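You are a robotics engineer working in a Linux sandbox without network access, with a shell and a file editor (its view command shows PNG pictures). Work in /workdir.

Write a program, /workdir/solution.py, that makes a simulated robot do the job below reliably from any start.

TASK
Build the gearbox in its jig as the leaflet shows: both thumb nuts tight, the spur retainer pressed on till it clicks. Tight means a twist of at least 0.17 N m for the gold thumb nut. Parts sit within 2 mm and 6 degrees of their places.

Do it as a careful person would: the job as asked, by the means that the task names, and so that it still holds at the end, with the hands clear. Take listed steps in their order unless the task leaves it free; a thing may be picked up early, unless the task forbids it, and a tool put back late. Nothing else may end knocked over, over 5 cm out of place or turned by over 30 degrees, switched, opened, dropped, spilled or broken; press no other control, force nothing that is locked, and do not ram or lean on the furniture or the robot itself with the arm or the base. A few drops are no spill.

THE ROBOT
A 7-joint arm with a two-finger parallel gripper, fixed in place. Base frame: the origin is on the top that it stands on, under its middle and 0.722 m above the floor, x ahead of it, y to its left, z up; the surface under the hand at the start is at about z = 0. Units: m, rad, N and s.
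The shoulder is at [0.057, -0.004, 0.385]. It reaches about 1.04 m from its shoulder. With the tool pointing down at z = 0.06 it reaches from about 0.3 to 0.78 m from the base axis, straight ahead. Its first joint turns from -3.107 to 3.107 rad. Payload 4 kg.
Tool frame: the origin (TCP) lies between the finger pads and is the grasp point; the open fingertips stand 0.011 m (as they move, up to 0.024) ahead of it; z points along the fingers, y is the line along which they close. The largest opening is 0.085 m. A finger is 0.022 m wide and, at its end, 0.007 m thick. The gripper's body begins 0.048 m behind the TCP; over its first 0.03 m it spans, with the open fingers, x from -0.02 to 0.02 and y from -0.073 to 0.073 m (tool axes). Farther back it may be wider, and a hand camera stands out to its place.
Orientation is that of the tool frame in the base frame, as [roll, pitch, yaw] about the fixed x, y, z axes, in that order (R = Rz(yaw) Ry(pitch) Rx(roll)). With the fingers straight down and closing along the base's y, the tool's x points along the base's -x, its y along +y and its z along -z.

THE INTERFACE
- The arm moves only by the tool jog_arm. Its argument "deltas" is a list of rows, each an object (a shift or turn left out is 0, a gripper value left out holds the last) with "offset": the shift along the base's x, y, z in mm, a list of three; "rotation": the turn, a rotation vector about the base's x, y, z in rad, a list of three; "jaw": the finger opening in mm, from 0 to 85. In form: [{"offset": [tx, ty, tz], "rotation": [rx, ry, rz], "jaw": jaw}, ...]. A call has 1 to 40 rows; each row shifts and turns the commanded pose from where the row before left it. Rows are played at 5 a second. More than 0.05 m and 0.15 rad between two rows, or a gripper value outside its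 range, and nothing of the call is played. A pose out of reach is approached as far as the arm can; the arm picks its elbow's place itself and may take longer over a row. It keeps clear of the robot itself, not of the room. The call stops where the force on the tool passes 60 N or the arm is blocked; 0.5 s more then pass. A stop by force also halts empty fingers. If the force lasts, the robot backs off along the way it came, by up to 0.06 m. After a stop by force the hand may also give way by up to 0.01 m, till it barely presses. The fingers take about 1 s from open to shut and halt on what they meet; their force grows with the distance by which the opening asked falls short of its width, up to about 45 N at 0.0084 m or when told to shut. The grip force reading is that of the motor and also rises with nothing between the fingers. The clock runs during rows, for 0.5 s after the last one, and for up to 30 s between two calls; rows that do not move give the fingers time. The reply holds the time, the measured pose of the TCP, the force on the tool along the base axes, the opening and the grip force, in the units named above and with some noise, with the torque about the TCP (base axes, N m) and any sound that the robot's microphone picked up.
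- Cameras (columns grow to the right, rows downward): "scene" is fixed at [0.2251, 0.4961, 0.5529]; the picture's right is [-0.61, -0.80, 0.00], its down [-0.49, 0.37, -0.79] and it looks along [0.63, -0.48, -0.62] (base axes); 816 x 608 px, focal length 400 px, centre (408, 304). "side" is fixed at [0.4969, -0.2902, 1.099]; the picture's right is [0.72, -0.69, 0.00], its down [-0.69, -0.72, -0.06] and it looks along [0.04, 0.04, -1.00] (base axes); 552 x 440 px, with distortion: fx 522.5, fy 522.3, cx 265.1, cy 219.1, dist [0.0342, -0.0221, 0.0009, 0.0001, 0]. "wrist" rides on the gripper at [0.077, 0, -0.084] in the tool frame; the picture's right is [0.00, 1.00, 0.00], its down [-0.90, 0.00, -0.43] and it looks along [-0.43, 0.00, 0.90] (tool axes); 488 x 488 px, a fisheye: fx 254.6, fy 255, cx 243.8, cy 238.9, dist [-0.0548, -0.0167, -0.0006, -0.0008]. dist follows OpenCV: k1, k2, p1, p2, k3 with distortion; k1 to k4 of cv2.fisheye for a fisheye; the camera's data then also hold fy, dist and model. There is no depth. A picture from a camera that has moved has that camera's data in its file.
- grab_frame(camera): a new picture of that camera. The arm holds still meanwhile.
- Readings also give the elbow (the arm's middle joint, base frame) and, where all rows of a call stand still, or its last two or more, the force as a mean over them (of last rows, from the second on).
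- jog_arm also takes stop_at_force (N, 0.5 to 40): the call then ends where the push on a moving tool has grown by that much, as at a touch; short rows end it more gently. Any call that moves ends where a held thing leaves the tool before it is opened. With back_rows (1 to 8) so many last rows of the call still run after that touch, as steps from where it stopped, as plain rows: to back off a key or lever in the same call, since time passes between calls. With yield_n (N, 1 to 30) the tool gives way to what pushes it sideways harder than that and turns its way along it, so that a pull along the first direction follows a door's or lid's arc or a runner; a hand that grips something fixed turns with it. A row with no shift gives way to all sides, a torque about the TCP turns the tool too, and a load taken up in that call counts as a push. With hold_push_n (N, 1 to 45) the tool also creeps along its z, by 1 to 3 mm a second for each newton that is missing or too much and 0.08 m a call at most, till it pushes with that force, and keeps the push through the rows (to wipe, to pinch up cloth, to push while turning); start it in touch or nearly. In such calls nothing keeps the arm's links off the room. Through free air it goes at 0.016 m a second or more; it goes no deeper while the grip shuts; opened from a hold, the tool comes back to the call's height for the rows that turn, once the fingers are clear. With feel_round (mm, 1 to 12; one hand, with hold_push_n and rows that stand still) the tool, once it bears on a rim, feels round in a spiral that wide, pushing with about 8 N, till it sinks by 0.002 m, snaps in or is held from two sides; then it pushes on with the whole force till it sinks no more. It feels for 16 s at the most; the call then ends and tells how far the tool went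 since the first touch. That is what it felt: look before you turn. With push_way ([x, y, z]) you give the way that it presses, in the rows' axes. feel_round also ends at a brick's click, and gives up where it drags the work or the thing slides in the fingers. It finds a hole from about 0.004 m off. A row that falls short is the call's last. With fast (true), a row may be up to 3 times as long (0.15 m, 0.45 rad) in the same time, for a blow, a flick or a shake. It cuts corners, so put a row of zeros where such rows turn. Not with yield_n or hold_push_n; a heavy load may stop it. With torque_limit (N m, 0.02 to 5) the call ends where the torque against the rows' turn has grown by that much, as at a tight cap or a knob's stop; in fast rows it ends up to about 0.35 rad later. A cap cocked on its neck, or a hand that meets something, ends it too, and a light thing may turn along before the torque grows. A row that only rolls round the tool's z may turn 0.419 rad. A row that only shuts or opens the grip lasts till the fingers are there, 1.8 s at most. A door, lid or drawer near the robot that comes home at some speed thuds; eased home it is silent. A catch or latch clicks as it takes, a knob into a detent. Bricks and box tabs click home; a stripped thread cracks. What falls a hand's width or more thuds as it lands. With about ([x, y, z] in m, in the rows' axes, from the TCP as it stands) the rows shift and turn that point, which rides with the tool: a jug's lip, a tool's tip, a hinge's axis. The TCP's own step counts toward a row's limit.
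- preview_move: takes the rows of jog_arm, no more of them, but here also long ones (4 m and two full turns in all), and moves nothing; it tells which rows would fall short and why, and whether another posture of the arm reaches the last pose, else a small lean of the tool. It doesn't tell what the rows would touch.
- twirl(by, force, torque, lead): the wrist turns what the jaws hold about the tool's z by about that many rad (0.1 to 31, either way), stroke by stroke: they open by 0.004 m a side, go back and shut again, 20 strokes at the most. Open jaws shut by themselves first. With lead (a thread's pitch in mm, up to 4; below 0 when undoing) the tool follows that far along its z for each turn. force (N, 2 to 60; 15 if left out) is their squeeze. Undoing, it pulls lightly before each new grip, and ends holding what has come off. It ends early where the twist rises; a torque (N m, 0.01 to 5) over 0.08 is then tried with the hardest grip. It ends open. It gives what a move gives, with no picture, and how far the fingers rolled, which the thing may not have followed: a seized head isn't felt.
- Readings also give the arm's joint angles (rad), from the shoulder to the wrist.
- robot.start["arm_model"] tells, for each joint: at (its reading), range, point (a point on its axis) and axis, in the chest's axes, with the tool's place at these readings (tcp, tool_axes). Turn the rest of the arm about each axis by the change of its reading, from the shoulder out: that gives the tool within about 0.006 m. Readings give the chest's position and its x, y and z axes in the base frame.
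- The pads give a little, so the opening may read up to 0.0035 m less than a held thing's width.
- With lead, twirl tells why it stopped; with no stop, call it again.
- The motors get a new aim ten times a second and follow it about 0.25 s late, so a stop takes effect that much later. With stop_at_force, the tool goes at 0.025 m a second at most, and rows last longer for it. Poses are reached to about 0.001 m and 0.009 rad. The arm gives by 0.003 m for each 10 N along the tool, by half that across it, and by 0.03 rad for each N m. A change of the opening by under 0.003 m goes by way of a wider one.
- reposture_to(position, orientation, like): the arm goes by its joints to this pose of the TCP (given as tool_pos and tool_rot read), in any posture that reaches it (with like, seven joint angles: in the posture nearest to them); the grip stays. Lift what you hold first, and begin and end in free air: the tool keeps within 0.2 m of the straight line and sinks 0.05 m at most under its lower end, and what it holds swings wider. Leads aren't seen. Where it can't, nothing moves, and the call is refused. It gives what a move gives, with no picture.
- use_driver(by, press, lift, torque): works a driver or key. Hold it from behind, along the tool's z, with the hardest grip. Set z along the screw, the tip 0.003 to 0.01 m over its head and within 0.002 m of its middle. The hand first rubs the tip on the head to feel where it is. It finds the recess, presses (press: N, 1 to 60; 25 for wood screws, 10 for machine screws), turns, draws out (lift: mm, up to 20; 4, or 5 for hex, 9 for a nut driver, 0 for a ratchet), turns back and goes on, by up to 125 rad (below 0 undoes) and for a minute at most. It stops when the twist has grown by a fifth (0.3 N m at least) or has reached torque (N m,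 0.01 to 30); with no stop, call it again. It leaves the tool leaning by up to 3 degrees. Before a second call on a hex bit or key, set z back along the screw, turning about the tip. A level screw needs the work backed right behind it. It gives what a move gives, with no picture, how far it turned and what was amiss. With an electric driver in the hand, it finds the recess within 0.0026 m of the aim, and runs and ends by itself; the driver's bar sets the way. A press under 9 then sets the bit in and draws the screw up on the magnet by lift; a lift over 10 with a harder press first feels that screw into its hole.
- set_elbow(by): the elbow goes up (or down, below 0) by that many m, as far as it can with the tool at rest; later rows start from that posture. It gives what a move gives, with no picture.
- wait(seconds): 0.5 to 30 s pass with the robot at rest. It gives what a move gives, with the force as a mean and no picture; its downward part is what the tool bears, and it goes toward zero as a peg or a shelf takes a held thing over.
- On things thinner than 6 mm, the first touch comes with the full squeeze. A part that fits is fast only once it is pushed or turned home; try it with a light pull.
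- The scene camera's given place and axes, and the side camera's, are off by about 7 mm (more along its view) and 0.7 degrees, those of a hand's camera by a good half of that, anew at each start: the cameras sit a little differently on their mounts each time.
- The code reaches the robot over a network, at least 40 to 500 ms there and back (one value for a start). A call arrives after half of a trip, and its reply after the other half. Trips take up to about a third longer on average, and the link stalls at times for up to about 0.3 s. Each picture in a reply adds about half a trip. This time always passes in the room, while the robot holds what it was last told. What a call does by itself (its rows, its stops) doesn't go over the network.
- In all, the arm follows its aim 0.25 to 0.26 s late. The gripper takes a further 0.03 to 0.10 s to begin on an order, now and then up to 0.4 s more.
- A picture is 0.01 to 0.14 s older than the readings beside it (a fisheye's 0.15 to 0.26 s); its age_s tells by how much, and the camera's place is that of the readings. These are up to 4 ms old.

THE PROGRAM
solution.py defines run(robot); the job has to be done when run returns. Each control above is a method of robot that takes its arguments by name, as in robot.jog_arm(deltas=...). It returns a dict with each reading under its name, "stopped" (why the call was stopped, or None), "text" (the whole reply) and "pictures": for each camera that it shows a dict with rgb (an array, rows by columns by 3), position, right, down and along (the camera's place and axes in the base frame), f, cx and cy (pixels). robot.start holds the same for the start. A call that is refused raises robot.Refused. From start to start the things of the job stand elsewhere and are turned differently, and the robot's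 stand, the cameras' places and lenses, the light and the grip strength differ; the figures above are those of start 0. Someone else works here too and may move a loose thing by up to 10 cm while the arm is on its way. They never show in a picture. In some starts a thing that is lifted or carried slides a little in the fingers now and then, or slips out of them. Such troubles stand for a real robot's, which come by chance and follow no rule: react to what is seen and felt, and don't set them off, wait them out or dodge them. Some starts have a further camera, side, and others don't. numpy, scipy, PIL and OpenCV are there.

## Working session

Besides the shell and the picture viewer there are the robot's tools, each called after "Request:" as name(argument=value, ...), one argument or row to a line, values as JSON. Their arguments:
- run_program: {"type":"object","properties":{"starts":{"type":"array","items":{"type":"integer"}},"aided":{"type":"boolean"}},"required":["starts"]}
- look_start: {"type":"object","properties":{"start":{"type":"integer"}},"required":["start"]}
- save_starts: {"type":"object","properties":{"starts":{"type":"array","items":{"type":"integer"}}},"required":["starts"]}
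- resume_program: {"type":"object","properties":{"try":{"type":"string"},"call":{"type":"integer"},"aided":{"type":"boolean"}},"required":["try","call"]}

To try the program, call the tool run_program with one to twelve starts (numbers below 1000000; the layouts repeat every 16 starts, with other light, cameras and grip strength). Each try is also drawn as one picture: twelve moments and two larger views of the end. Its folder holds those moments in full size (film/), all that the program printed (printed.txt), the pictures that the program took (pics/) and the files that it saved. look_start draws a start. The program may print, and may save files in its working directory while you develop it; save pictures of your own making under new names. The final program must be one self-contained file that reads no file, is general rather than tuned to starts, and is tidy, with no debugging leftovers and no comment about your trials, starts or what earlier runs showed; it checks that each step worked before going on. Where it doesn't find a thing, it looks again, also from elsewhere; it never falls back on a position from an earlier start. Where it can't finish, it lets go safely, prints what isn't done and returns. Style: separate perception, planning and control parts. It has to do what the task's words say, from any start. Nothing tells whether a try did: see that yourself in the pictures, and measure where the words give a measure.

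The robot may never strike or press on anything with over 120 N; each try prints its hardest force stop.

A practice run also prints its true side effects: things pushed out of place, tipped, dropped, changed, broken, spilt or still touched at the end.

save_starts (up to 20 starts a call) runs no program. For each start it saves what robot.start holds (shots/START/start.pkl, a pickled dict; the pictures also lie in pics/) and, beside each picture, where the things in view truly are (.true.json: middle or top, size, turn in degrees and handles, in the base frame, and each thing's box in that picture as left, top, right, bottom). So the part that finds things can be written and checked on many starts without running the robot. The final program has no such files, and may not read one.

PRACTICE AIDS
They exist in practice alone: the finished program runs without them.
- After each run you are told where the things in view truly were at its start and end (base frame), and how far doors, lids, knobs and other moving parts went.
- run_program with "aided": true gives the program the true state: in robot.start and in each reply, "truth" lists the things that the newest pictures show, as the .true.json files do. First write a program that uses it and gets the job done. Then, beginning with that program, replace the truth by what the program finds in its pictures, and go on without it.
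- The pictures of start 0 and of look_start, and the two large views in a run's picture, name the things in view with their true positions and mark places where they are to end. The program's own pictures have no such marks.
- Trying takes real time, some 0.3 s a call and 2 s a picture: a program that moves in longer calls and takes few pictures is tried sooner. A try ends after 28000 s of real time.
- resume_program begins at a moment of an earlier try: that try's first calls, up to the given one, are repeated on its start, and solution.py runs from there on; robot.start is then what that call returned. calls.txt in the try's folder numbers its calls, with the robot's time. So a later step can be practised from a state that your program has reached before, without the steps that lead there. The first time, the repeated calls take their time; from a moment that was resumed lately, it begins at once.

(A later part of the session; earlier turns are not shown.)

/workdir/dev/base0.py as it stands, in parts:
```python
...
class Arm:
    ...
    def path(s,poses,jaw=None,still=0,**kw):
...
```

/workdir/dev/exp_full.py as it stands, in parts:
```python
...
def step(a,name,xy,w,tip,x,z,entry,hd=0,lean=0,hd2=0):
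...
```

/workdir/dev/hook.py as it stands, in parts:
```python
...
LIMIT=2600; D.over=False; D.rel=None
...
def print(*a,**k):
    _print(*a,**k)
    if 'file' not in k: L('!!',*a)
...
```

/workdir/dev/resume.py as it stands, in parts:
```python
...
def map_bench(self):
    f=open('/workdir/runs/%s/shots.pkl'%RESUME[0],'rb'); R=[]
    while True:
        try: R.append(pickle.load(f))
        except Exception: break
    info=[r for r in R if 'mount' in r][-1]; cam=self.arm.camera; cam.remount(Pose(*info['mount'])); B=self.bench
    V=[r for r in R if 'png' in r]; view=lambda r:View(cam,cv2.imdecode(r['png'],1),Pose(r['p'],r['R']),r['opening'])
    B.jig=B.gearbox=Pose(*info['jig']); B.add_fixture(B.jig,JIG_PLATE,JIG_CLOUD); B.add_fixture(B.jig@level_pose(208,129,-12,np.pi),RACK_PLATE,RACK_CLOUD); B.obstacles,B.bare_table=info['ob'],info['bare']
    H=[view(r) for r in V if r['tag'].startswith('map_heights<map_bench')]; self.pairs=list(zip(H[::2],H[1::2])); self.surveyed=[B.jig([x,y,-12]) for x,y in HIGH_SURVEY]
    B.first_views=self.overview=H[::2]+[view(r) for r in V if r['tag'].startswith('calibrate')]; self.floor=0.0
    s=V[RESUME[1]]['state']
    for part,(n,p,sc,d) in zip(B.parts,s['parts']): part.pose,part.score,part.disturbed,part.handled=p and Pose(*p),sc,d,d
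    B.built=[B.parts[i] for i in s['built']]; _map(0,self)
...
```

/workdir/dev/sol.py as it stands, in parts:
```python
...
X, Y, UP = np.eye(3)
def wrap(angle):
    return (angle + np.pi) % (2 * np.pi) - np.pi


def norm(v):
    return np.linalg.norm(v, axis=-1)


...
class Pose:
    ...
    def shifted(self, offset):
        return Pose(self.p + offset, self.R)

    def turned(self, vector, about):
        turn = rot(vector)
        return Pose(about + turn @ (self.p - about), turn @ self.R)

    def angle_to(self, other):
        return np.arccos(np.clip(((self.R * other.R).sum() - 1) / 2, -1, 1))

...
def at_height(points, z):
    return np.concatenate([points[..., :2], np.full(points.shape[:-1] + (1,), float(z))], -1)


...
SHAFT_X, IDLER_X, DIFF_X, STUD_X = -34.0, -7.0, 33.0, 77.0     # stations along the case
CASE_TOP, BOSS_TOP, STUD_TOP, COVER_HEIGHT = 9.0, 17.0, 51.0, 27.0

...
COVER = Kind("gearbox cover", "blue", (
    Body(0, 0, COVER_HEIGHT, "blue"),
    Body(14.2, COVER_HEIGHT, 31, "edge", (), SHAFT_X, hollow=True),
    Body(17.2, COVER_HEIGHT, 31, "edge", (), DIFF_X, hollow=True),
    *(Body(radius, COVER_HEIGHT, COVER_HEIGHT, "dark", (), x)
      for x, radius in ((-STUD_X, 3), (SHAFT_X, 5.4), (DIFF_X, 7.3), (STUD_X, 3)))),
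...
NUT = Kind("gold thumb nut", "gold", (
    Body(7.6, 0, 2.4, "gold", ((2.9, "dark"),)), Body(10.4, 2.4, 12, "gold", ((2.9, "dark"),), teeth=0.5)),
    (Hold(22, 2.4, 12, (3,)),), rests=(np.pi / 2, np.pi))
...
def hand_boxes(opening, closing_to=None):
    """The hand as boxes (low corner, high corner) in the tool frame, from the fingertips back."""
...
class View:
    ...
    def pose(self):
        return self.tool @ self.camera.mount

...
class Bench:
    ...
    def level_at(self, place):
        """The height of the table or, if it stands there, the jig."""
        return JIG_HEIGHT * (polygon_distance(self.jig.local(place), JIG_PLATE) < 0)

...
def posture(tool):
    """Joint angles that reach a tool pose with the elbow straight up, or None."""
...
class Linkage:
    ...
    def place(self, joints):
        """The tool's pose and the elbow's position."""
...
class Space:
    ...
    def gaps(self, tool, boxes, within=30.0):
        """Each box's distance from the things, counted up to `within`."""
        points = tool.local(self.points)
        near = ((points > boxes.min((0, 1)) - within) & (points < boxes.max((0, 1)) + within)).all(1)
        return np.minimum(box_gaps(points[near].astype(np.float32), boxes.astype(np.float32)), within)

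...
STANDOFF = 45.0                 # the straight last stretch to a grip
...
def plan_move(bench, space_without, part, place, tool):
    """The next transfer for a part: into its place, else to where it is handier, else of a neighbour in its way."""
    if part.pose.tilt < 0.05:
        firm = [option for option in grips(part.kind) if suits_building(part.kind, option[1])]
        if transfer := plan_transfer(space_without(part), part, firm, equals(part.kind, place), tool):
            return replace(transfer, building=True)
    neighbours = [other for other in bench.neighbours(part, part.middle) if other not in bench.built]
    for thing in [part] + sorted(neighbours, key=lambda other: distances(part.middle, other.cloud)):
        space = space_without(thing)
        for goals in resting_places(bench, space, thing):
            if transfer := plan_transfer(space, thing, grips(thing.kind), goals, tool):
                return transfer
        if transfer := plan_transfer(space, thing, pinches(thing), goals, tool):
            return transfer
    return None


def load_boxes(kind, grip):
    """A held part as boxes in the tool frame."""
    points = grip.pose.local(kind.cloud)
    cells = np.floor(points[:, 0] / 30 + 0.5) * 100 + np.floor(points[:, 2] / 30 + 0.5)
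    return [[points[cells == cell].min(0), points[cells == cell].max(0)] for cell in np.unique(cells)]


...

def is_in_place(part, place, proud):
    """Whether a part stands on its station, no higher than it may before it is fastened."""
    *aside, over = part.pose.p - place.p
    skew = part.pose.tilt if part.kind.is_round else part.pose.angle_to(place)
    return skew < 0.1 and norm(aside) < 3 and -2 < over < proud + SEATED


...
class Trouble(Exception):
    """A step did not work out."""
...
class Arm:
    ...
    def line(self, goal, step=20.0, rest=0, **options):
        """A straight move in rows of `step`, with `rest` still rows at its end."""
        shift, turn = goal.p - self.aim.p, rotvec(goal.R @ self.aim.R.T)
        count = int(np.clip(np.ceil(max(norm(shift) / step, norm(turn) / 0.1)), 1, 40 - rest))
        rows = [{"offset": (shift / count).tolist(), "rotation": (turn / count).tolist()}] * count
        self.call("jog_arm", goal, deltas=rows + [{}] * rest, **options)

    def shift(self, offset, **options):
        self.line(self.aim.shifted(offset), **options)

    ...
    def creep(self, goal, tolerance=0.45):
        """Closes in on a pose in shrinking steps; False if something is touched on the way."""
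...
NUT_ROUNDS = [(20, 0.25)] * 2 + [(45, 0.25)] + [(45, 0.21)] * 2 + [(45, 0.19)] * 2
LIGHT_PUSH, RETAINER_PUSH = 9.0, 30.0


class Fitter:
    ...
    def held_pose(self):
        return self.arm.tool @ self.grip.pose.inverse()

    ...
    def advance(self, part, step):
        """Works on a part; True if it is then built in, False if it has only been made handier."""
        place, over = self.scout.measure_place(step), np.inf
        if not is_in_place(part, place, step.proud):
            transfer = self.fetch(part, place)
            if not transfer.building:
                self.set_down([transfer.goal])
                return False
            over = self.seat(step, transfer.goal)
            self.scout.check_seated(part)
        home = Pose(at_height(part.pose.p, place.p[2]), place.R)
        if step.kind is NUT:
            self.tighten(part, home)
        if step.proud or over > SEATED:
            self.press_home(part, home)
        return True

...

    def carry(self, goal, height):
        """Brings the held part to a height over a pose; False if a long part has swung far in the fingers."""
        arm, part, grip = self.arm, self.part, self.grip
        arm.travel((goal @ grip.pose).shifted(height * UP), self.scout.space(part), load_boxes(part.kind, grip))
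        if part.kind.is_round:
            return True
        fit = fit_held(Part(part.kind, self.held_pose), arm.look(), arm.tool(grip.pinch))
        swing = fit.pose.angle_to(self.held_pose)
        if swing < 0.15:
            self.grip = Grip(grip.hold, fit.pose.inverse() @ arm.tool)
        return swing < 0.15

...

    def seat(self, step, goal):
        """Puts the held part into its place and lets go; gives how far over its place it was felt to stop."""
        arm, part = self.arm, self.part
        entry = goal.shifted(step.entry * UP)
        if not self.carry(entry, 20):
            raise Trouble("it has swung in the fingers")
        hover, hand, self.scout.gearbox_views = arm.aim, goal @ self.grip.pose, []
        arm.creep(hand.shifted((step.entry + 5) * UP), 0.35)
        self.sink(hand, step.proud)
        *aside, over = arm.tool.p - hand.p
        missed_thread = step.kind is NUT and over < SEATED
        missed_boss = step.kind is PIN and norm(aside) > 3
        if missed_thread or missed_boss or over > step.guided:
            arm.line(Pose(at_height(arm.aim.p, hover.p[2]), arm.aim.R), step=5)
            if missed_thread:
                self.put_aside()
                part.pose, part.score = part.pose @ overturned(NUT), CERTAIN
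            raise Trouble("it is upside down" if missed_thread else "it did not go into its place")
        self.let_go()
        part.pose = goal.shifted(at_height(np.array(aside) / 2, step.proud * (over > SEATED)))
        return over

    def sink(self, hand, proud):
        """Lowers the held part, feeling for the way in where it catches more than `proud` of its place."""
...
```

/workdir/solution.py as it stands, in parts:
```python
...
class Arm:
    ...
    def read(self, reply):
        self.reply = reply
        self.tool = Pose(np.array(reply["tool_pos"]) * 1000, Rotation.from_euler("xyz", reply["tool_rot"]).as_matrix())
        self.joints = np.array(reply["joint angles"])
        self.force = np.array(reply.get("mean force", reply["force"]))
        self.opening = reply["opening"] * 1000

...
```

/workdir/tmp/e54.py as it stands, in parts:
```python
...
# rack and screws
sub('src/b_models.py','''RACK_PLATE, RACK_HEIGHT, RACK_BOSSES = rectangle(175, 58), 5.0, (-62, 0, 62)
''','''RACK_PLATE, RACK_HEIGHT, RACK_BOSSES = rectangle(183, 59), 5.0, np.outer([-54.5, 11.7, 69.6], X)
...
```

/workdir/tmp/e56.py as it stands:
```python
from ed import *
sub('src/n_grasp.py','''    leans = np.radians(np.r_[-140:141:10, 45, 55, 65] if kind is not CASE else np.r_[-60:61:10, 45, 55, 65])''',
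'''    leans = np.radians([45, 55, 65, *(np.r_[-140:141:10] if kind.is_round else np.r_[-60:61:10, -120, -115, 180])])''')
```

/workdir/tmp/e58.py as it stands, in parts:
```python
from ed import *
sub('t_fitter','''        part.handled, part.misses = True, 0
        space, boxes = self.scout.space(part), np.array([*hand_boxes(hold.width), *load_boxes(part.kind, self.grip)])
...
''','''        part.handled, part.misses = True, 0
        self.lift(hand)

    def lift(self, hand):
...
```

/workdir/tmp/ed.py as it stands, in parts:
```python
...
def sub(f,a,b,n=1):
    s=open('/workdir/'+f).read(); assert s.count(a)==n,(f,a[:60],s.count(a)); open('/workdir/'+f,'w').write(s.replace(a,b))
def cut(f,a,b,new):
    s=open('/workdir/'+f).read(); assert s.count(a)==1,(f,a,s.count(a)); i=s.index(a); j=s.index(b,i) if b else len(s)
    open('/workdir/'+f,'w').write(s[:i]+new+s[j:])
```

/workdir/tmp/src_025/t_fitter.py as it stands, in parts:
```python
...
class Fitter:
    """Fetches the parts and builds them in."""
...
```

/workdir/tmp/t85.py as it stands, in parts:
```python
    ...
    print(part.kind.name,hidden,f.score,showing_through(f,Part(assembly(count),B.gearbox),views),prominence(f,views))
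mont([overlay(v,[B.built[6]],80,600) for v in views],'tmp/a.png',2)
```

```bash
cd /workdir/tmp && sed -i "s#'t_fitter'#'src/t_fitter.py'#" e58.py && python e58.py; cd ..; awk 'length>120{print FILENAME": "$0}' src/*.py
cat > tmp/r.py <<'E'
RESUME=('025_start105',92); LIMIT=1500
_att=Fitter.attempt
def attempt(self,step):
    if step.kind is NUT: raise TimeoutError
    return _att(self,step)
Fitter.attempt=attempt
E
sed -i 's/B.add_fixture(B.jig,JIG_PLATE,JIG_CLOUD); B.add_fixture(B.jig@level_pose(208,129,-12,np.pi),RACK_PLATE,RACK_CLOUD);/B.fixtures,B.screws=info["fx"],info["screws"];/' dev/resume.py; grep -n "def add_fixture" -A8 src/g_survey.py
```

```text
src/t_fitter.py:         if over_jig and part.pose.tilt < 0.2:       # levelled first, as a cocked part binds on a stud and lifts the case
168:    def add_fixture(self, pose, plate, cloud):
169-        self.fixtures = joined([self.fixtures, pose(cloud)])
170-        self.screws = joined([self.screws, pose(at_height(plate - 6 * np.sign(plate), 0))])
171-
172-    def others(self, part=None):
173-        return [other for other in self.parts if other is not part and other.pose is not None]
174-
175-    def neighbours(self, part, place):
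176-        return [other for other in self.others(part) if norm(other.middle - place) < other.kind.radius + 70]
```

```bash
cd /workdir && sed -i 's/# levelled first, as a cocked part binds on a stud and lifts the case/# levelled first: cocked, it binds on a stud and lifts the case/' src/t_fitter.py && awk 'length>120{print FILENAME": "$0}' src/*.py; sed -i 's/if step.kind is NUT: raise/if step is STEPS[9]: raise/; s/LIMIT=1500/LIMIT=1700/' tmp/r.py && dev/build.sh dev/hook.py dev/resume.py tmp/r.py && python -c "import ast;ast.parse(open('solution.py').read())" && tail -8 solution.py
```

```text
def run(robot):
    robot.start["pictures"]=robot.grab_frame(camera="wrist")["pictures"]; _run2(robot)
RESUME=('025_start105',92); LIMIT=1700
_att=Fitter.attempt
def attempt(self,step):
    if step is STEPS[9]: raise TimeoutError
    return _att(self,step)
Fitter.attempt=attempt
```

Request:
resume_program(
  try="025_start105",
  call=528,
  aided=true,
)

```text
start 105: the program ran to its end; ended at 1700 s after 312 calls; force stops 0; side effects: none; picture: runs/026_start105/film.png
truly, at the start (base frame, m): gearbox case middle [0.419, 0.238, 0.026], turned 112.0 degrees; small red bearing middle [0.357, 0.465, 0.004], turned -78.0 degrees; large blue bearing middle [0.163, 0.197, 0.004], turned 128.0 degrees; small red bearing middle [0.138, 0.417, 0.004], turned 151.0 degrees; large blue bearing middle [0.18, 0.324, 0.004], turned 105.0 degrees; idler pin middle [0.221, 0.181, 0.011], turned 67.0 degrees; top shaft middle [0.329, -0.019, 0.008], turned 93.0 degrees; differential gear middle [0.299, 0.087, 0.021], turned -3.0 degrees; idler gear middle [0.133, 0.13, 0.006], turned 138.0 degrees; gearbox cover middle [0.381, 0.561, 0.016], turned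 -27.0 degrees; slipper plate middle [0.225, 0.061, 0.004], turned 40.0 degrees; yellow spur gear middle [0.251, -0.065, 0.004], turned 16.0 degrees; gold thumb nut middle [0.354, 0.085, 0.006], turned -124.0 degrees; gold thumb nut middle [0.176, -0.028, 0.006], turned -144.0 degrees; spur retainer middle [0.192, 0.379, 0.007], turned -108.0 degrees; gearbox leaflet middle [0.609, 0.259, 0.133], turned -88.0 degrees
truly, at the end (base frame, m): gearbox case middle [0.397, 0.411, 0.026], turned -53.0 degrees; small red bearing middle [0.377, 0.438, 0.013], turned 13.0 degrees; large blue bearing middle [0.163, 0.197, 0.004], turned 128.0 degrees; small red bearing middle [0.138, 0.417, 0.004], turned 151.0 degrees; large blue bearing middle [0.417, 0.384, 0.013], turned -100.0 degrees; top shaft middle [0.378, 0.438, 0.04], turned -41.0 degrees; differential gear middle [0.417, 0.384, 0.03], turned 8.0 degrees; idler gear middle [0.393, 0.416, 0.023], turned -136.0 degrees; gearbox cover middle [0.405, 0.414, 0.06], turned -59.0 degrees; slipper plate middle [0.225, 0.061, 0.004], turned 40.0 degrees; yellow spur gear middle [0.251, -0.065, 0.004], turned 16.0 degrees; gold thumb nut middle [0.354, 0.085, 0.006], turned -124.0 degrees; gold thumb nut middle [0.176, -0.028, 0.006], turned -144.0 degrees; spur retainer middle [0.192, 0.379, 0.007], turned -108.0 degrees; gearbox leaflet middle [0.609, 0.259, 0.133], turned -88.0 degrees; new rotor middle [0.365, 0.715, 0.057], turned -90.0 degrees
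gearbox cover: it was not found
gearbox cover: it was not found
```

```bash
cd /workdir; grep -v through runs/026_start105/log.txt | cut -c1-220 | head -40; sed -n 1,30p runs/026_start105/calls.txt | tr '\n' ';'; cat > tmp/t90.py <<'E'
import sys; sys.path.insert(0,'dev')
from rd import *
info,V=read('runs/026_start105')
ims=[]
for n in range(0,8):
    v=V[n]
    im=cv2.resize(v.rgb,(400,400))
    cv2.putText(im,'#%d %s'%(n,v.tag[:20]),(4,14),0,.5,(255,0,0),1)
    ims.append(im)
    print(n,v.rec['t'],v.rec['call'],v.tool.p,v.tool.axis,[(t['name'],np.array(t['centre'])*1000,t['tilt'],t['yaw']) for t in v.rec['truth'] if t['name'] in('gearbox case','gearbox cover')])
cv2.imwrite('tmp/a.png',np.vstack([np.hstack(ims[i:i+4]) for i in (0,4)])[...,::-1])
E
python tmp/t90.py
```

```text
1001.5 mapped jig [295.1 259.2  12. ] -89.9 bare 290 cpu 2
1001.5 ===== 7 gearbox cover call 0 cpu 2
1018.9  inspect #1 gearbox cover True guess [297.5 257.9  34.5] 0.00 | gearbox cover s0.55 at [300.2 258.4  71. ] tilt 6 ERR [ 0.2  0.4 -1. ] ttilt 6 dyaw -0.6
1018.9  plan  direct False w 59 lean 0 tip 2.0 q [ 0.7  0.7  0.   2.3 -1.5  0.1 -0.8]
1031.5   refit #2 confirm True gearbox cover s0.61 at [300.2 258.8  71. ] tilt 6 ERR [ 0.2  0.8 -1. ] ttilt 6 dyaw -0.6
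1043.5   grasp True 59 False 58.6 36.5 F [0.3 0.2 0.1]
1043.5   SLID jog_arm t 1046.0 [ 0.4  0.4 -1.5] tilt 1 open 58.6
1050.3   SLID reposture_to t 1051.8 [ 1.2  0.2 -2.5] tilt 6 open 58.6
1053.0   held #3 swing 0 s0.34  [-0.3  1.8 -4. ] ttilt 6 dyaw 0.1
1055.4   touch [ 1.7  0.5 48.3] F [-1.1 -1.5 -2.4]
1072.3  inspect #6 gearbox cover False guess [404.7 415.8  13.5] 0.00 | gearbox cover s0.15 at [404.5 423.1  11.5] tilt 180 ERR [ -0.5   9.1 -48.5] ttilt 6 dyaw -1.0
1101.0  inspect #11 gearbox cover False guess [393.8 429.8  13.5] 0.12 | gearbox cover s0.15 at [394.7 421.1  11.5] tilt 180 ERR [-10.3   7.1 -48.5] ttilt 6 dyaw 2.4
1118.1  inspect #13 gearbox cover False guess [380.9 561.3  13.5] 0.45 | gearbox cover s0.01 at [383.3 566.1  11.5] tilt 180 ERR [-21.7 152.1 -48.5] ttilt 6 dyaw 29.6
1127.2   REFUSED reposture_to [-0.1810539851669371, 0.47205992236830446, 0.32243316411882417] it found no way there; nothing moved
1127.2   REFUSED reposture_to [-0.2037461885861543, 0.4631889974864913, 0.3395] it found no way there; nothing moved
1127.2   REFUSED reposture_to [-0.20815575134608794, 0.5028024613364291, 0.3395] it found no way there; nothing moved
1127.2   REFUSED reposture_to [-0.1649041011035214, 0.4501160608528377, 0.32243316411882417] it found no way there; nothing moved
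1144.8  inspect #19 gearbox cover False guess [-161.2  565.7   13.5] 0.09 | gearbox cover s0.02 at [-155.4  575.6   11.5] tilt 180 ERR [-560.4  161.6  -48.5] ttilt 6 dyaw -128.0
1267.3   REFUSED reposture_to [0.0413341585748192, 0.37403702306255326, 0.19859891819994396] it found no way there; nothing moved
1311.9   REFUSED reposture_to [-0.1724288413370094, 0.3259624396081848, 0.12789999999999996] it found no way there; nothing moved
1311.9   REFUSED reposture_to [-0.209765056946156, 0.3120097421660611, 0.2179] it found no way there; nothing moved
1316.5   REFUSED reposture_to [-0.209765056946156, 0.3120097421660611, 0.1279] it found no way there; nothing moved
1316.5   REFUSED reposture_to [-0.14707107885937717, 0.3567139378489553, 0.1279] it found no way there; nothing moved
1316.5   REFUSED reposture_to [-0.1404863614910011, 0.3960243977687111, 0.12789999999999999] it found no way there; nothing moved
1337.0  inspect #45 gearbox cover False guess [-217.1  388.7   13.5] 0.08 | gearbox cover s0.02 at [-211.3  390.8   11.5] tilt 180 ERR [-616.3  -23.2  -48.5] ttilt 6 dyaw -30.5
1425.0  inspect #54 gearbox cover False guess [404.  389.5  13.5] 0.15 | gearbox cover s0.12 at [411.9 399.5  11.5] tilt 180 ERR [  6.9 -14.5 -48.5] ttilt 6 dyaw -21.2
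1425.0 !! gearbox cover: it was not found
1442.5  inspect #56 gearbox cover False guess [-217.1  388.7   13.5] 0.08 | gearbox cover s0.02 at [-208.9  391.1   11.5] tilt 180 ERR [-613.9  -22.9  -48.5] ttilt 6 dyaw -30.6
1618.4  inspect #82 gearbox cover False guess [448.3 389.6  25.5] 0.08 | gearbox cover s0.10 at [439.  380.9  11.5] tilt 180 ERR [ 34.  -33.1 -48.5] ttilt 6 dyaw 164.3
1669.4 !! gearbox cover: it was not found
1694.3 !! LIMIT
1694.3 end cpu 130
1 1.5 s jog_arm;2 2.7 s wait;3 3.0 s grab_frame;4 6.3 s reposture_to;5 7.5 s wait;6 7.7 s grab_frame;7 9.0 s jog_arm;8 10.2 s wait;9 10.4 s grab_frame;10 13.4 s reposture_to;11 14.6 s wait;12 14.8 s grab_frame;13 16.1 s jog_arm;14 17.3 s wait;15 17.6 s grab_frame;16 24.7 s reposture_to;17 25.9 s reposture_to;18 27.2 s wait;19 27.4 s grab_frame;20 28.6 s jog_arm;21 29.9 s wait;22 30.1 s grab_frame;23 31.5 s reposture_to;24 35.6 s reposture_to;25 36.8 s wait;26 37.0 s grab_frame;27 38.3 s jog_arm;28 39.5 s wait;29 39.7 s grab_frame;30 42.9 s reposture_to;0 1005.2 3 [354.5 205.8 149. ] [ 0.01 -0.   -1.  ] [('gearbox case', array([296., 259.,  38.]), 0, -89.0), ('gearbox cover', array([300., 258.,  72.]), 6, -92.0)]
1 1018.9 6 [304.2 236.8 122.4] [ 0. -0. -1.] [('gearbox case', array([296., 259.,  38.]), 0, -89.0), ('gearbox cover', array([300., 258.,  72.]), 6, -92.0)]
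2 1031.5 10 [299.1 221.9 117.8] [-0.    0.11 -0.99] [('gearbox case', array([296., 259.,  38.]), 0, -89.0), ('gearbox cover', array([300., 258.,  72.]), 6, -92.0)]
3 1053.0 24 [420.2 388.9  61.9] [-0.    0.01 -1.  ] [('gearbox case', array([397., 411.,  26.]), 0, -53.0), ('gearbox cover', array([405., 414.,  60.]), 6, -60.0)]
4 1061.6 30 [364.1 449.6 111. ] [ 0.2  -0.17 -0.97] [('gearbox case', array([397., 411.,  26.]), 0, -53.0), ('gearbox cover', array([405., 414.,  60.]), 6, -59.0)]
5 1066.3 33 [405.6 412.9 124.2] [-0.09  0.24 -0.97] [('gearbox case', array([397., 411.,  26.]), 0, -53.0), ('gearbox cover', array([405., 414.,  60.]), 6, -59.0)]
6 1072.3 36 [254.9 440.9  84.4] [ 0.25 -0.05 -0.97] [('gearbox case', array([397., 411.,  26.]), 0, -53.0), ('gearbox cover', array([405., 414.,  60.]), 6, -59.0)]
7 1077.3 39 [364.1 449.5 192. ] [ 0.2  -0.17 -0.97] [('gearbox case', array([397., 411.,  26.]), 0, -53.0), ('gearbox cover', array([405., 414.,  60.]), 6, -59.0)]
```

View /workdir/tmp/a.png

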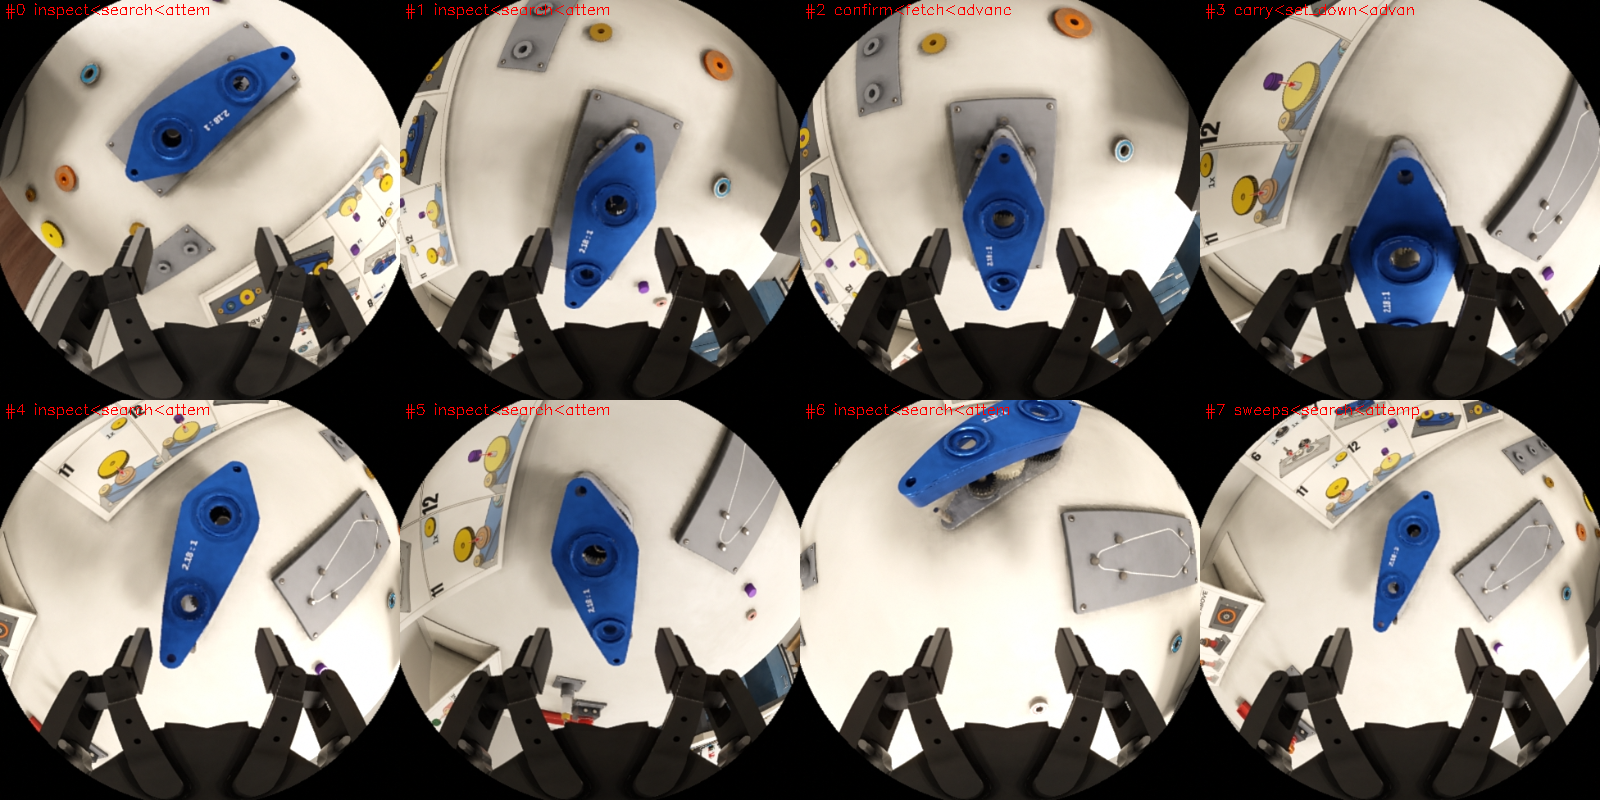

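```bash
cd /workdir/tmp && cat > e59.py <<'E'
from ed import *
F='src/t_fitter.py'
cut(F,'''        self.lift(hand)
''','''    def carry(self''','''
    def lift(self):
        """Draws the part that was just taken clear of what is round it."""
        arm, part, grip = self.arm, self.part, self.grip
        space, boxes = self.scout.space(part), np.array([*hand_boxes(grip.hold.width), *load_boxes(part.kind, grip)])

        def room(way):
            hand = arm.aim.shifted(STANDOFF * way)
            return posture(hand) is not None, min(space.gaps(hand, boxes).min(), 10)

        over_jig = self.bench.level_at(part.middle)
        way = UP if over_jig and part.pose.tilt < 0.2 else max(UP, -arm.aim.axis, key=room)
        arm.shift(STANDOFF * way, step=12)
        if over_jig and space.gaps(arm.aim, boxes).min() < 1:       # still on a shaft
            arm.shift(STANDOFF * UP, step=12)

''')
sub(F,'''            if not transfer.building:
                self.set_down''','''            if not transfer.building:
                self.lift()
                self.set_down''')
cut(F,'''    def seat(self, step, goal):''','''        self.sink(hand, step.proud)''','''    def line_up(self, step, goal):
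        """Brings the part that was just taken right over its place."""
        arm = self.arm
        if is_perched(self.part, goal):
            stud = min(self.held_pose(STUDS), key=lambda hole: hole[2])
            arm.line(arm.aim.turned(wrap(goal.yaw - self.held_pose.yaw) * UP, stud), step=0.3, rest=1)
            return
        self.lift()
        if not self.carry(goal, step.entry + HOVER):
            raise Trouble("it has swung in the fingers")
        arm.creep((goal @ self.grip.pose).shifted((step.entry + 5) * UP), 0.35)

    def seat(self, step, goal):
        """Puts the held part into its place and lets go; gives how far over its place it was felt to stop."""
        self.line_up(step, goal)
        arm, part, hand, self.scout.gearbox_views = self.arm, self.part, goal @ self.grip.pose, []
''')
sub(F,"at_height(arm.aim.p, hover.p[2])","at_height(arm.aim.p, hand.p[2] + step.entry + HOVER)")
sub(F,"LIGHT_PUSH, RETAINER_PUSH = 9.0, 30.0\n","LIGHT_PUSH, RETAINER_PUSH = 9.0, 30.0\nHOVER = 20.0            # how far a part is carried over what it is to go onto\n")
sub('src/n_grasp.py',"    if part.pose.tilt < 0.05:\n        firm","    if part.pose.tilt < 0.05 or is_perched(part, place):\n        firm")
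sub('src/n_grasp.py','''def is_in_place(''','''def is_perched(part, place):
    """Whether the cover hangs on one of its studs. Lifted from there, it would bind and take the case along."""
    offsets = (part.pose(STUDS) - place(STUDS))[:, :2]
    return part.kind is COVER and part.pose.angle_to(place) < 0.3 and norm(offsets).min() < 4


def is_in_place(''')
sub('src/b_models.py',"CASE_TOP, BOSS_TOP, STUD_TOP, COVER_HEIGHT =","STUDS = np.outer([-STUD_X, STUD_X], X)\nCASE_TOP, BOSS_TOP, STUD_TOP, COVER_HEIGHT =")
E
python e59.py; cd ..; awk 'length>120{print FILENAME": "$0}' src/*.py; sed -i 's/if step is STEPS\[9\]: raise/if step is STEPS[8]: raise/; s/LIMIT=1700/LIMIT=1250/' tmp/r.py && dev/build.sh dev/hook.py dev/resume.py tmp/r.py && python -m pyflakes dev/sol.py; python -c "import ast;ast.parse(open('solution.py').read())"
```

```text
python3.13: No module named pyflakes
```

Request:
resume_program(
  try="025_start105",
  call=528,
  aided=true,
)

```text
start 105: the program ran to its end; ended at 1144 s after 64 calls; force stops 0; side effects: none; picture: runs/027_start105/film.png
truly, at the start (base frame, m): gearbox case middle [0.419, 0.238, 0.026], turned 112.0 degrees; small red bearing middle [0.357, 0.465, 0.004], turned -78.0 degrees; large blue bearing middle [0.163, 0.197, 0.004], turned 128.0 degrees; small red bearing middle [0.138, 0.417, 0.004], turned 151.0 degrees; large blue bearing middle [0.18, 0.324, 0.004], turned 105.0 degrees; idler pin middle [0.221, 0.181, 0.011], turned 67.0 degrees; top shaft middle [0.329, -0.019, 0.008], turned 93.0 degrees; differential gear middle [0.299, 0.087, 0.021], turned -3.0 degrees; idler gear middle [0.133, 0.13, 0.006], turned 138.0 degrees; gearbox cover middle [0.381, 0.561, 0.016],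 turned -27.0 degrees; slipper plate middle [0.225, 0.061, 0.004], turned 40.0 degrees; yellow spur gear middle [0.251, -0.065, 0.004], turned 16.0 degrees; gold thumb nut middle [0.354, 0.085, 0.006], turned -124.0 degrees; gold thumb nut middle [0.176, -0.028, 0.006], turned -144.0 degrees; spur retainer middle [0.192, 0.379, 0.007], turned -108.0 degrees; gearbox leaflet middle [0.609, 0.259, 0.133], turned -88.0 degrees
truly, at the end (base frame, m): gearbox case middle [0.295, 0.259, 0.038], turned -91.0 degrees; large blue bearing middle [0.163, 0.197, 0.004], turned 128.0 degrees; small red bearing middle [0.138, 0.417, 0.004], turned 151.0 degrees; top shaft middle [0.295, 0.293, 0.052], turned -80.0 degrees; differential gear middle [0.293, 0.226, 0.042], turned -30.0 degrees; gearbox cover middle [0.295, 0.259, 0.037], turned -91.0 degrees; slipper plate middle [0.225, 0.061, 0.004], turned 40.0 degrees; yellow spur gear middle [0.251, -0.065, 0.004], turned 16.0 degrees; gold thumb nut middle [0.354, 0.085, 0.006], turned -124.0 degrees; gold thumb nut middle [0.176, -0.028, 0.006], turned -144.0 degrees; spur retainer middle [0.192, 0.379, 0.007], turned -108.0 degrees; gearbox leaflet middle [0.609, 0.259, 0.133], turned -88.0 degrees
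gearbox cover: the gearbox does not look as it should
```

```bash
cd /workdir; grep -v through runs/027_start105/log.txt | cut -c1-220 | head -50
```

```text
1001.5 mapped jig [295.1 259.2  12. ] -89.9 bare 290 cpu 1
1001.5 ===== 7 gearbox cover call 0 cpu 1
1018.8  inspect #1 gearbox cover True guess [297.5 257.9  34.5] 0.00 | gearbox cover s0.56 at [300.  258.4  71. ] tilt 6 ERR [-0.   0.4 -1. ] ttilt 6 dyaw -0.4
1018.8  plan  direct True w 59 lean 0 tip 2.0 q [ 0.7  0.7  0.   2.3 -1.3  0.1 -1. ]
1029.5   refit #2 confirm True gearbox cover s0.62 at [300.1 258.3  71. ] tilt 6 ERR [ 0.1  0.3 -1. ] ttilt 6 dyaw -0.6
1041.7   grasp True 59 False 58.7 35.6 F [-0.3 -0.1  0.3]
1045.1   touch [ 1.4 -0.9 34.4] F [ 0.5 -0.8 -0.1]
1045.1   >> jog_arm the tool went since the first touch: [0.0005, -0.0012, -0.0006] / stopped in row 10: it sank and bears again, or is held from two sides F [0.1, 0.6, 0.7]
1054.0   press 9.0 {'feel_round': 3} [296.9 225.4  72.9] F [-0.1 -0.5  7.7] open 58.7
1056.8   touch [-0.4 -0.3 34. ] F [ 0.1  0.9 -0.2]
1066.2   gearbox #4 False 2 s0.21 play [-3.4  1.5]  ERR [ 1.6  4.6 -0.5] ttilt 0 dyaw -0.2
1066.2 !! gearbox cover: the gearbox does not look as it should
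1091.6  inspect #7 gearbox cover True guess [296.2 258.   34.5] 0.00 | gearbox cover s0.53 at [298.4 257.   71. ] tilt 6 ERR [ 0.4  0.  -1. ] ttilt 6 dyaw 0.4
1091.6  plan  direct True w 59 lean 10 tip 2.0 q [0.8 0.7 0.  2.2 0.2 0.2 0.5]
1105.0   refit #8 confirm True gearbox cover s0.49 at [298.5 256.3  71. ] tilt 6 ERR [ 0.5 -0.7 -1. ] ttilt 6 dyaw 0.4
1114.6   grasp True 59 False 58.6 36.1 F [0.1 0.3 0.1]
1117.7   touch [ 1.1 -2.6 34.8] F [0.4 0.5 0. ]
1117.7   >> jog_arm the tool went since the first touch: [-0.0024, 0.0013, -0.0006] / stopped in row 10: it sank and bears again, or is held from two sides F [-0.5, -1.5, 1.8]
1117.7   SLID jog_arm t 1124.9 [-0.8  0.1 -1.7] tilt 6 open 58.6
1124.9   press 9.0 {'feel_round': 3} [293.7 230.4  75. ] F [-0.6  0.   8. ] open 58.6
1125.9   SLID jog_arm t 1132.4 [ 1.8 -0.1  3.2] tilt 1 open 58.6
1132.4   touch [ 0.3 -0.3  2.6] F [0.3 0.2 0. ]
1143.7   gearbox #10 True 2 s0.47 play [-1.  -0.5]  ERR [-0.4  1.2 -0.5] ttilt 0 dyaw -0.2
1143.7   refit #10 check_seated True gearbox cover s0.48 at [294.6 260.4  36.5] tilt 0 ERR [-0.4  1.4 -0.5] ttilt 0 dyaw -0.1
1143.7 !! LIMIT
1143.7 end cpu 18
```

```bash
cd /workdir && rm -rf tmp/src_028 && cp -r src tmp/src_028 && (timeout 500 python dev/mock.py 0.1 3 2>&1 | tail -30 | cut -c1-250)
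```

```text
0 26s 556 calls DROP gearbox case t0 [ 8. 31.] | differential gear lean10/10 w12 | top shaft lean20/20 w8 | DROP top shaft t0 [ 229. -135.] | top shaft lean10/10 w8 | DROP top shaft t99 [  47. -121.] | top shaft lean65/34 w8 | gold thumb nut lean55/5
1 104s 618 calls DROP large blue bearing t0 [-102.    7.] | DROP idler gear t90 [-74. -62.] | idler gear lean45/45 w31 | differential gear lean10/10 w12 | DROP differential gear t128 [54. 44.] | differential gear lean80/49 w47 | DROP differential gea
2 40s 653 calls DROP large blue bearing t0 [83. 27.] | differential gear lean30/30 w12 | top shaft lean10/10 w8 | DROP gearbox cover t0 [-166.   63.] | gold thumb nut lean10/10 w22 | DROP gold thumb nut t180 [-117.   66.] | gold thumb nut lean140/40 
3 47s 706 calls DROP large blue bearing t0 [ 23. -44.] | idler gear lean10/10 w31 | DROP idler gear t90 [150.  66.] | idler gear lean45/45 w31 | top shaft lean30/30 w8 | DROP gearbox cover t0 [-275.  -21.] | DROP gold thumb nut t180 [-36. -75.] | gol
5 16s 488 calls DROP gearbox case t0 [-26.  29.] | differential gear lean10/10 w12 | gold thumb nut lean20/20 w22 | DROP gold thumb nut t90 [ -21. -216.] | gold thumb nut lean60/30 w22 | slipper plate lean40/40 w38 | DROP slipper plate t0 [ 362. -118
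6 13s 412 calls DROP gearbox case t0 [-13.  32.] | idler pin lean30/30 w8 | idler gear lean20/20 w31 | differential gear lean30/30 w12 | gearbox cover lean10/10 w59 | slipper plate lean10/10 w38 | !! The gearbox is built.
7 9s 381 calls top shaft lean10/10 w8 | gearbox cover lean10/10 w59 | yellow spur gear lean20/20 w53 | !! The gearbox is built.
9 45s 592 calls idler pin lean10/10 w8 | idler gear lean30/30 w31 | differential gear lean10/10 w12 | top shaft lean100/21 w8 | DROP top shaft t99 [ 94. -34.] | top shaft lean50/56 w8 | gold thumb nut lean30/30 w22 | large blue bearing lean20/20 w28 
10 13s 459 calls idler gear lean10/10 w31 | differential gear lean10/10 w12 | gold thumb nut lean10/10 w22 | DROP gold thumb nut t0 [-130.   81.] | DROP yellow spur gear t0 [153.  15.] | !! The gearbox is built.
11 33s 635 calls idler pin lean30/30 w8 | idler gear lean40/40 w31 | differential gear lean20/11 w12 | gold thumb nut lean20/20 w22 | DROP small red bearing t0 [-146.  -94.] | DROP small red bearing t0 [-141.  -87.] | DROP small red bearing t90 [-128
13 20s 555 calls DROP gearbox case t0 [-2.  9.] | DROP small red bearing t90 [-35. -84.] | small red bearing lean120/30 w22 | DROP small red bearing t0 [-185.  -55.] | idler gear lean10/10 w31 | differential gear lean20/20 w12 | gold thumb nut lean20
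14 24s 619 calls DROP gearbox case t0 [-40. 142.] | DROP large blue bearing t0 [69. 36.] | DROP small red bearing t90 [ -78. -218.] | small red bearing lean120/30 w22 | DROP small red bearing t0 [  -2. -271.] | differential gear lean20/20 w12 | DROP 
```

```bash
cd /workdir && dev/build.sh dev/hook.py && python -c "import ast;ast.parse(open('solution.py').read())" && tail -3 solution.py && awk '/def line_up/,/def sink/' src/t_fitter.py
```

```text
    except TimeoutError: L('!! LIMIT')
    except Exception: L(traceback.format_exc()); raise
    finally: L('end cpu %.0f'%time.process_time())
    def line_up(self, step, goal):
        """Brings the part that was just taken right over its place."""
        arm = self.arm
        if is_perched(self.part, goal):
            stud = min(self.held_pose(STUDS), key=lambda hole: hole[2])
            arm.line(arm.aim.turned(wrap(goal.yaw - self.held_pose.yaw) * UP, stud), step=0.3, rest=1)
            return
        self.lift()
        if not self.carry(goal, step.entry + HOVER):
            raise Trouble("it has swung in the fingers")
        arm.creep((goal @ self.grip.pose).shifted((step.entry + 5) * UP), 0.35)

    def seat(self, step, goal):
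        """Puts the held part into its place and lets go; gives how far over its place it was felt to stop."""
        self.line_up(step, goal)
        arm, part, hand, self.scout.gearbox_views = self.arm, self.part, goal @ self.grip.pose, []
        self.sink(hand, step.proud)
        *aside, over = arm.tool.p - hand.p
        missed_thread = step.kind is NUT and over < SEATED
        missed_boss = step.kind is PIN and norm(aside) > 3
        if missed_thread or missed_boss or over > step.guided:
            arm.line(Pose(at_height(arm.aim.p, hand.p[2] + step.entry + HOVER), arm.aim.R), step=5)
            if missed_thread:
                self.put_aside()
                part.pose, part.score = part.pose @ overturned(NUT), CERTAIN
            raise Trouble("it is upside down" if missed_thread else "it did not go into its place")
        self.let_go()
        part.pose = goal.shifted(at_height(np.array(aside) / 2, step.proud * (over > SEATED)))
        return over

    def sink(self, hand, proud):
```

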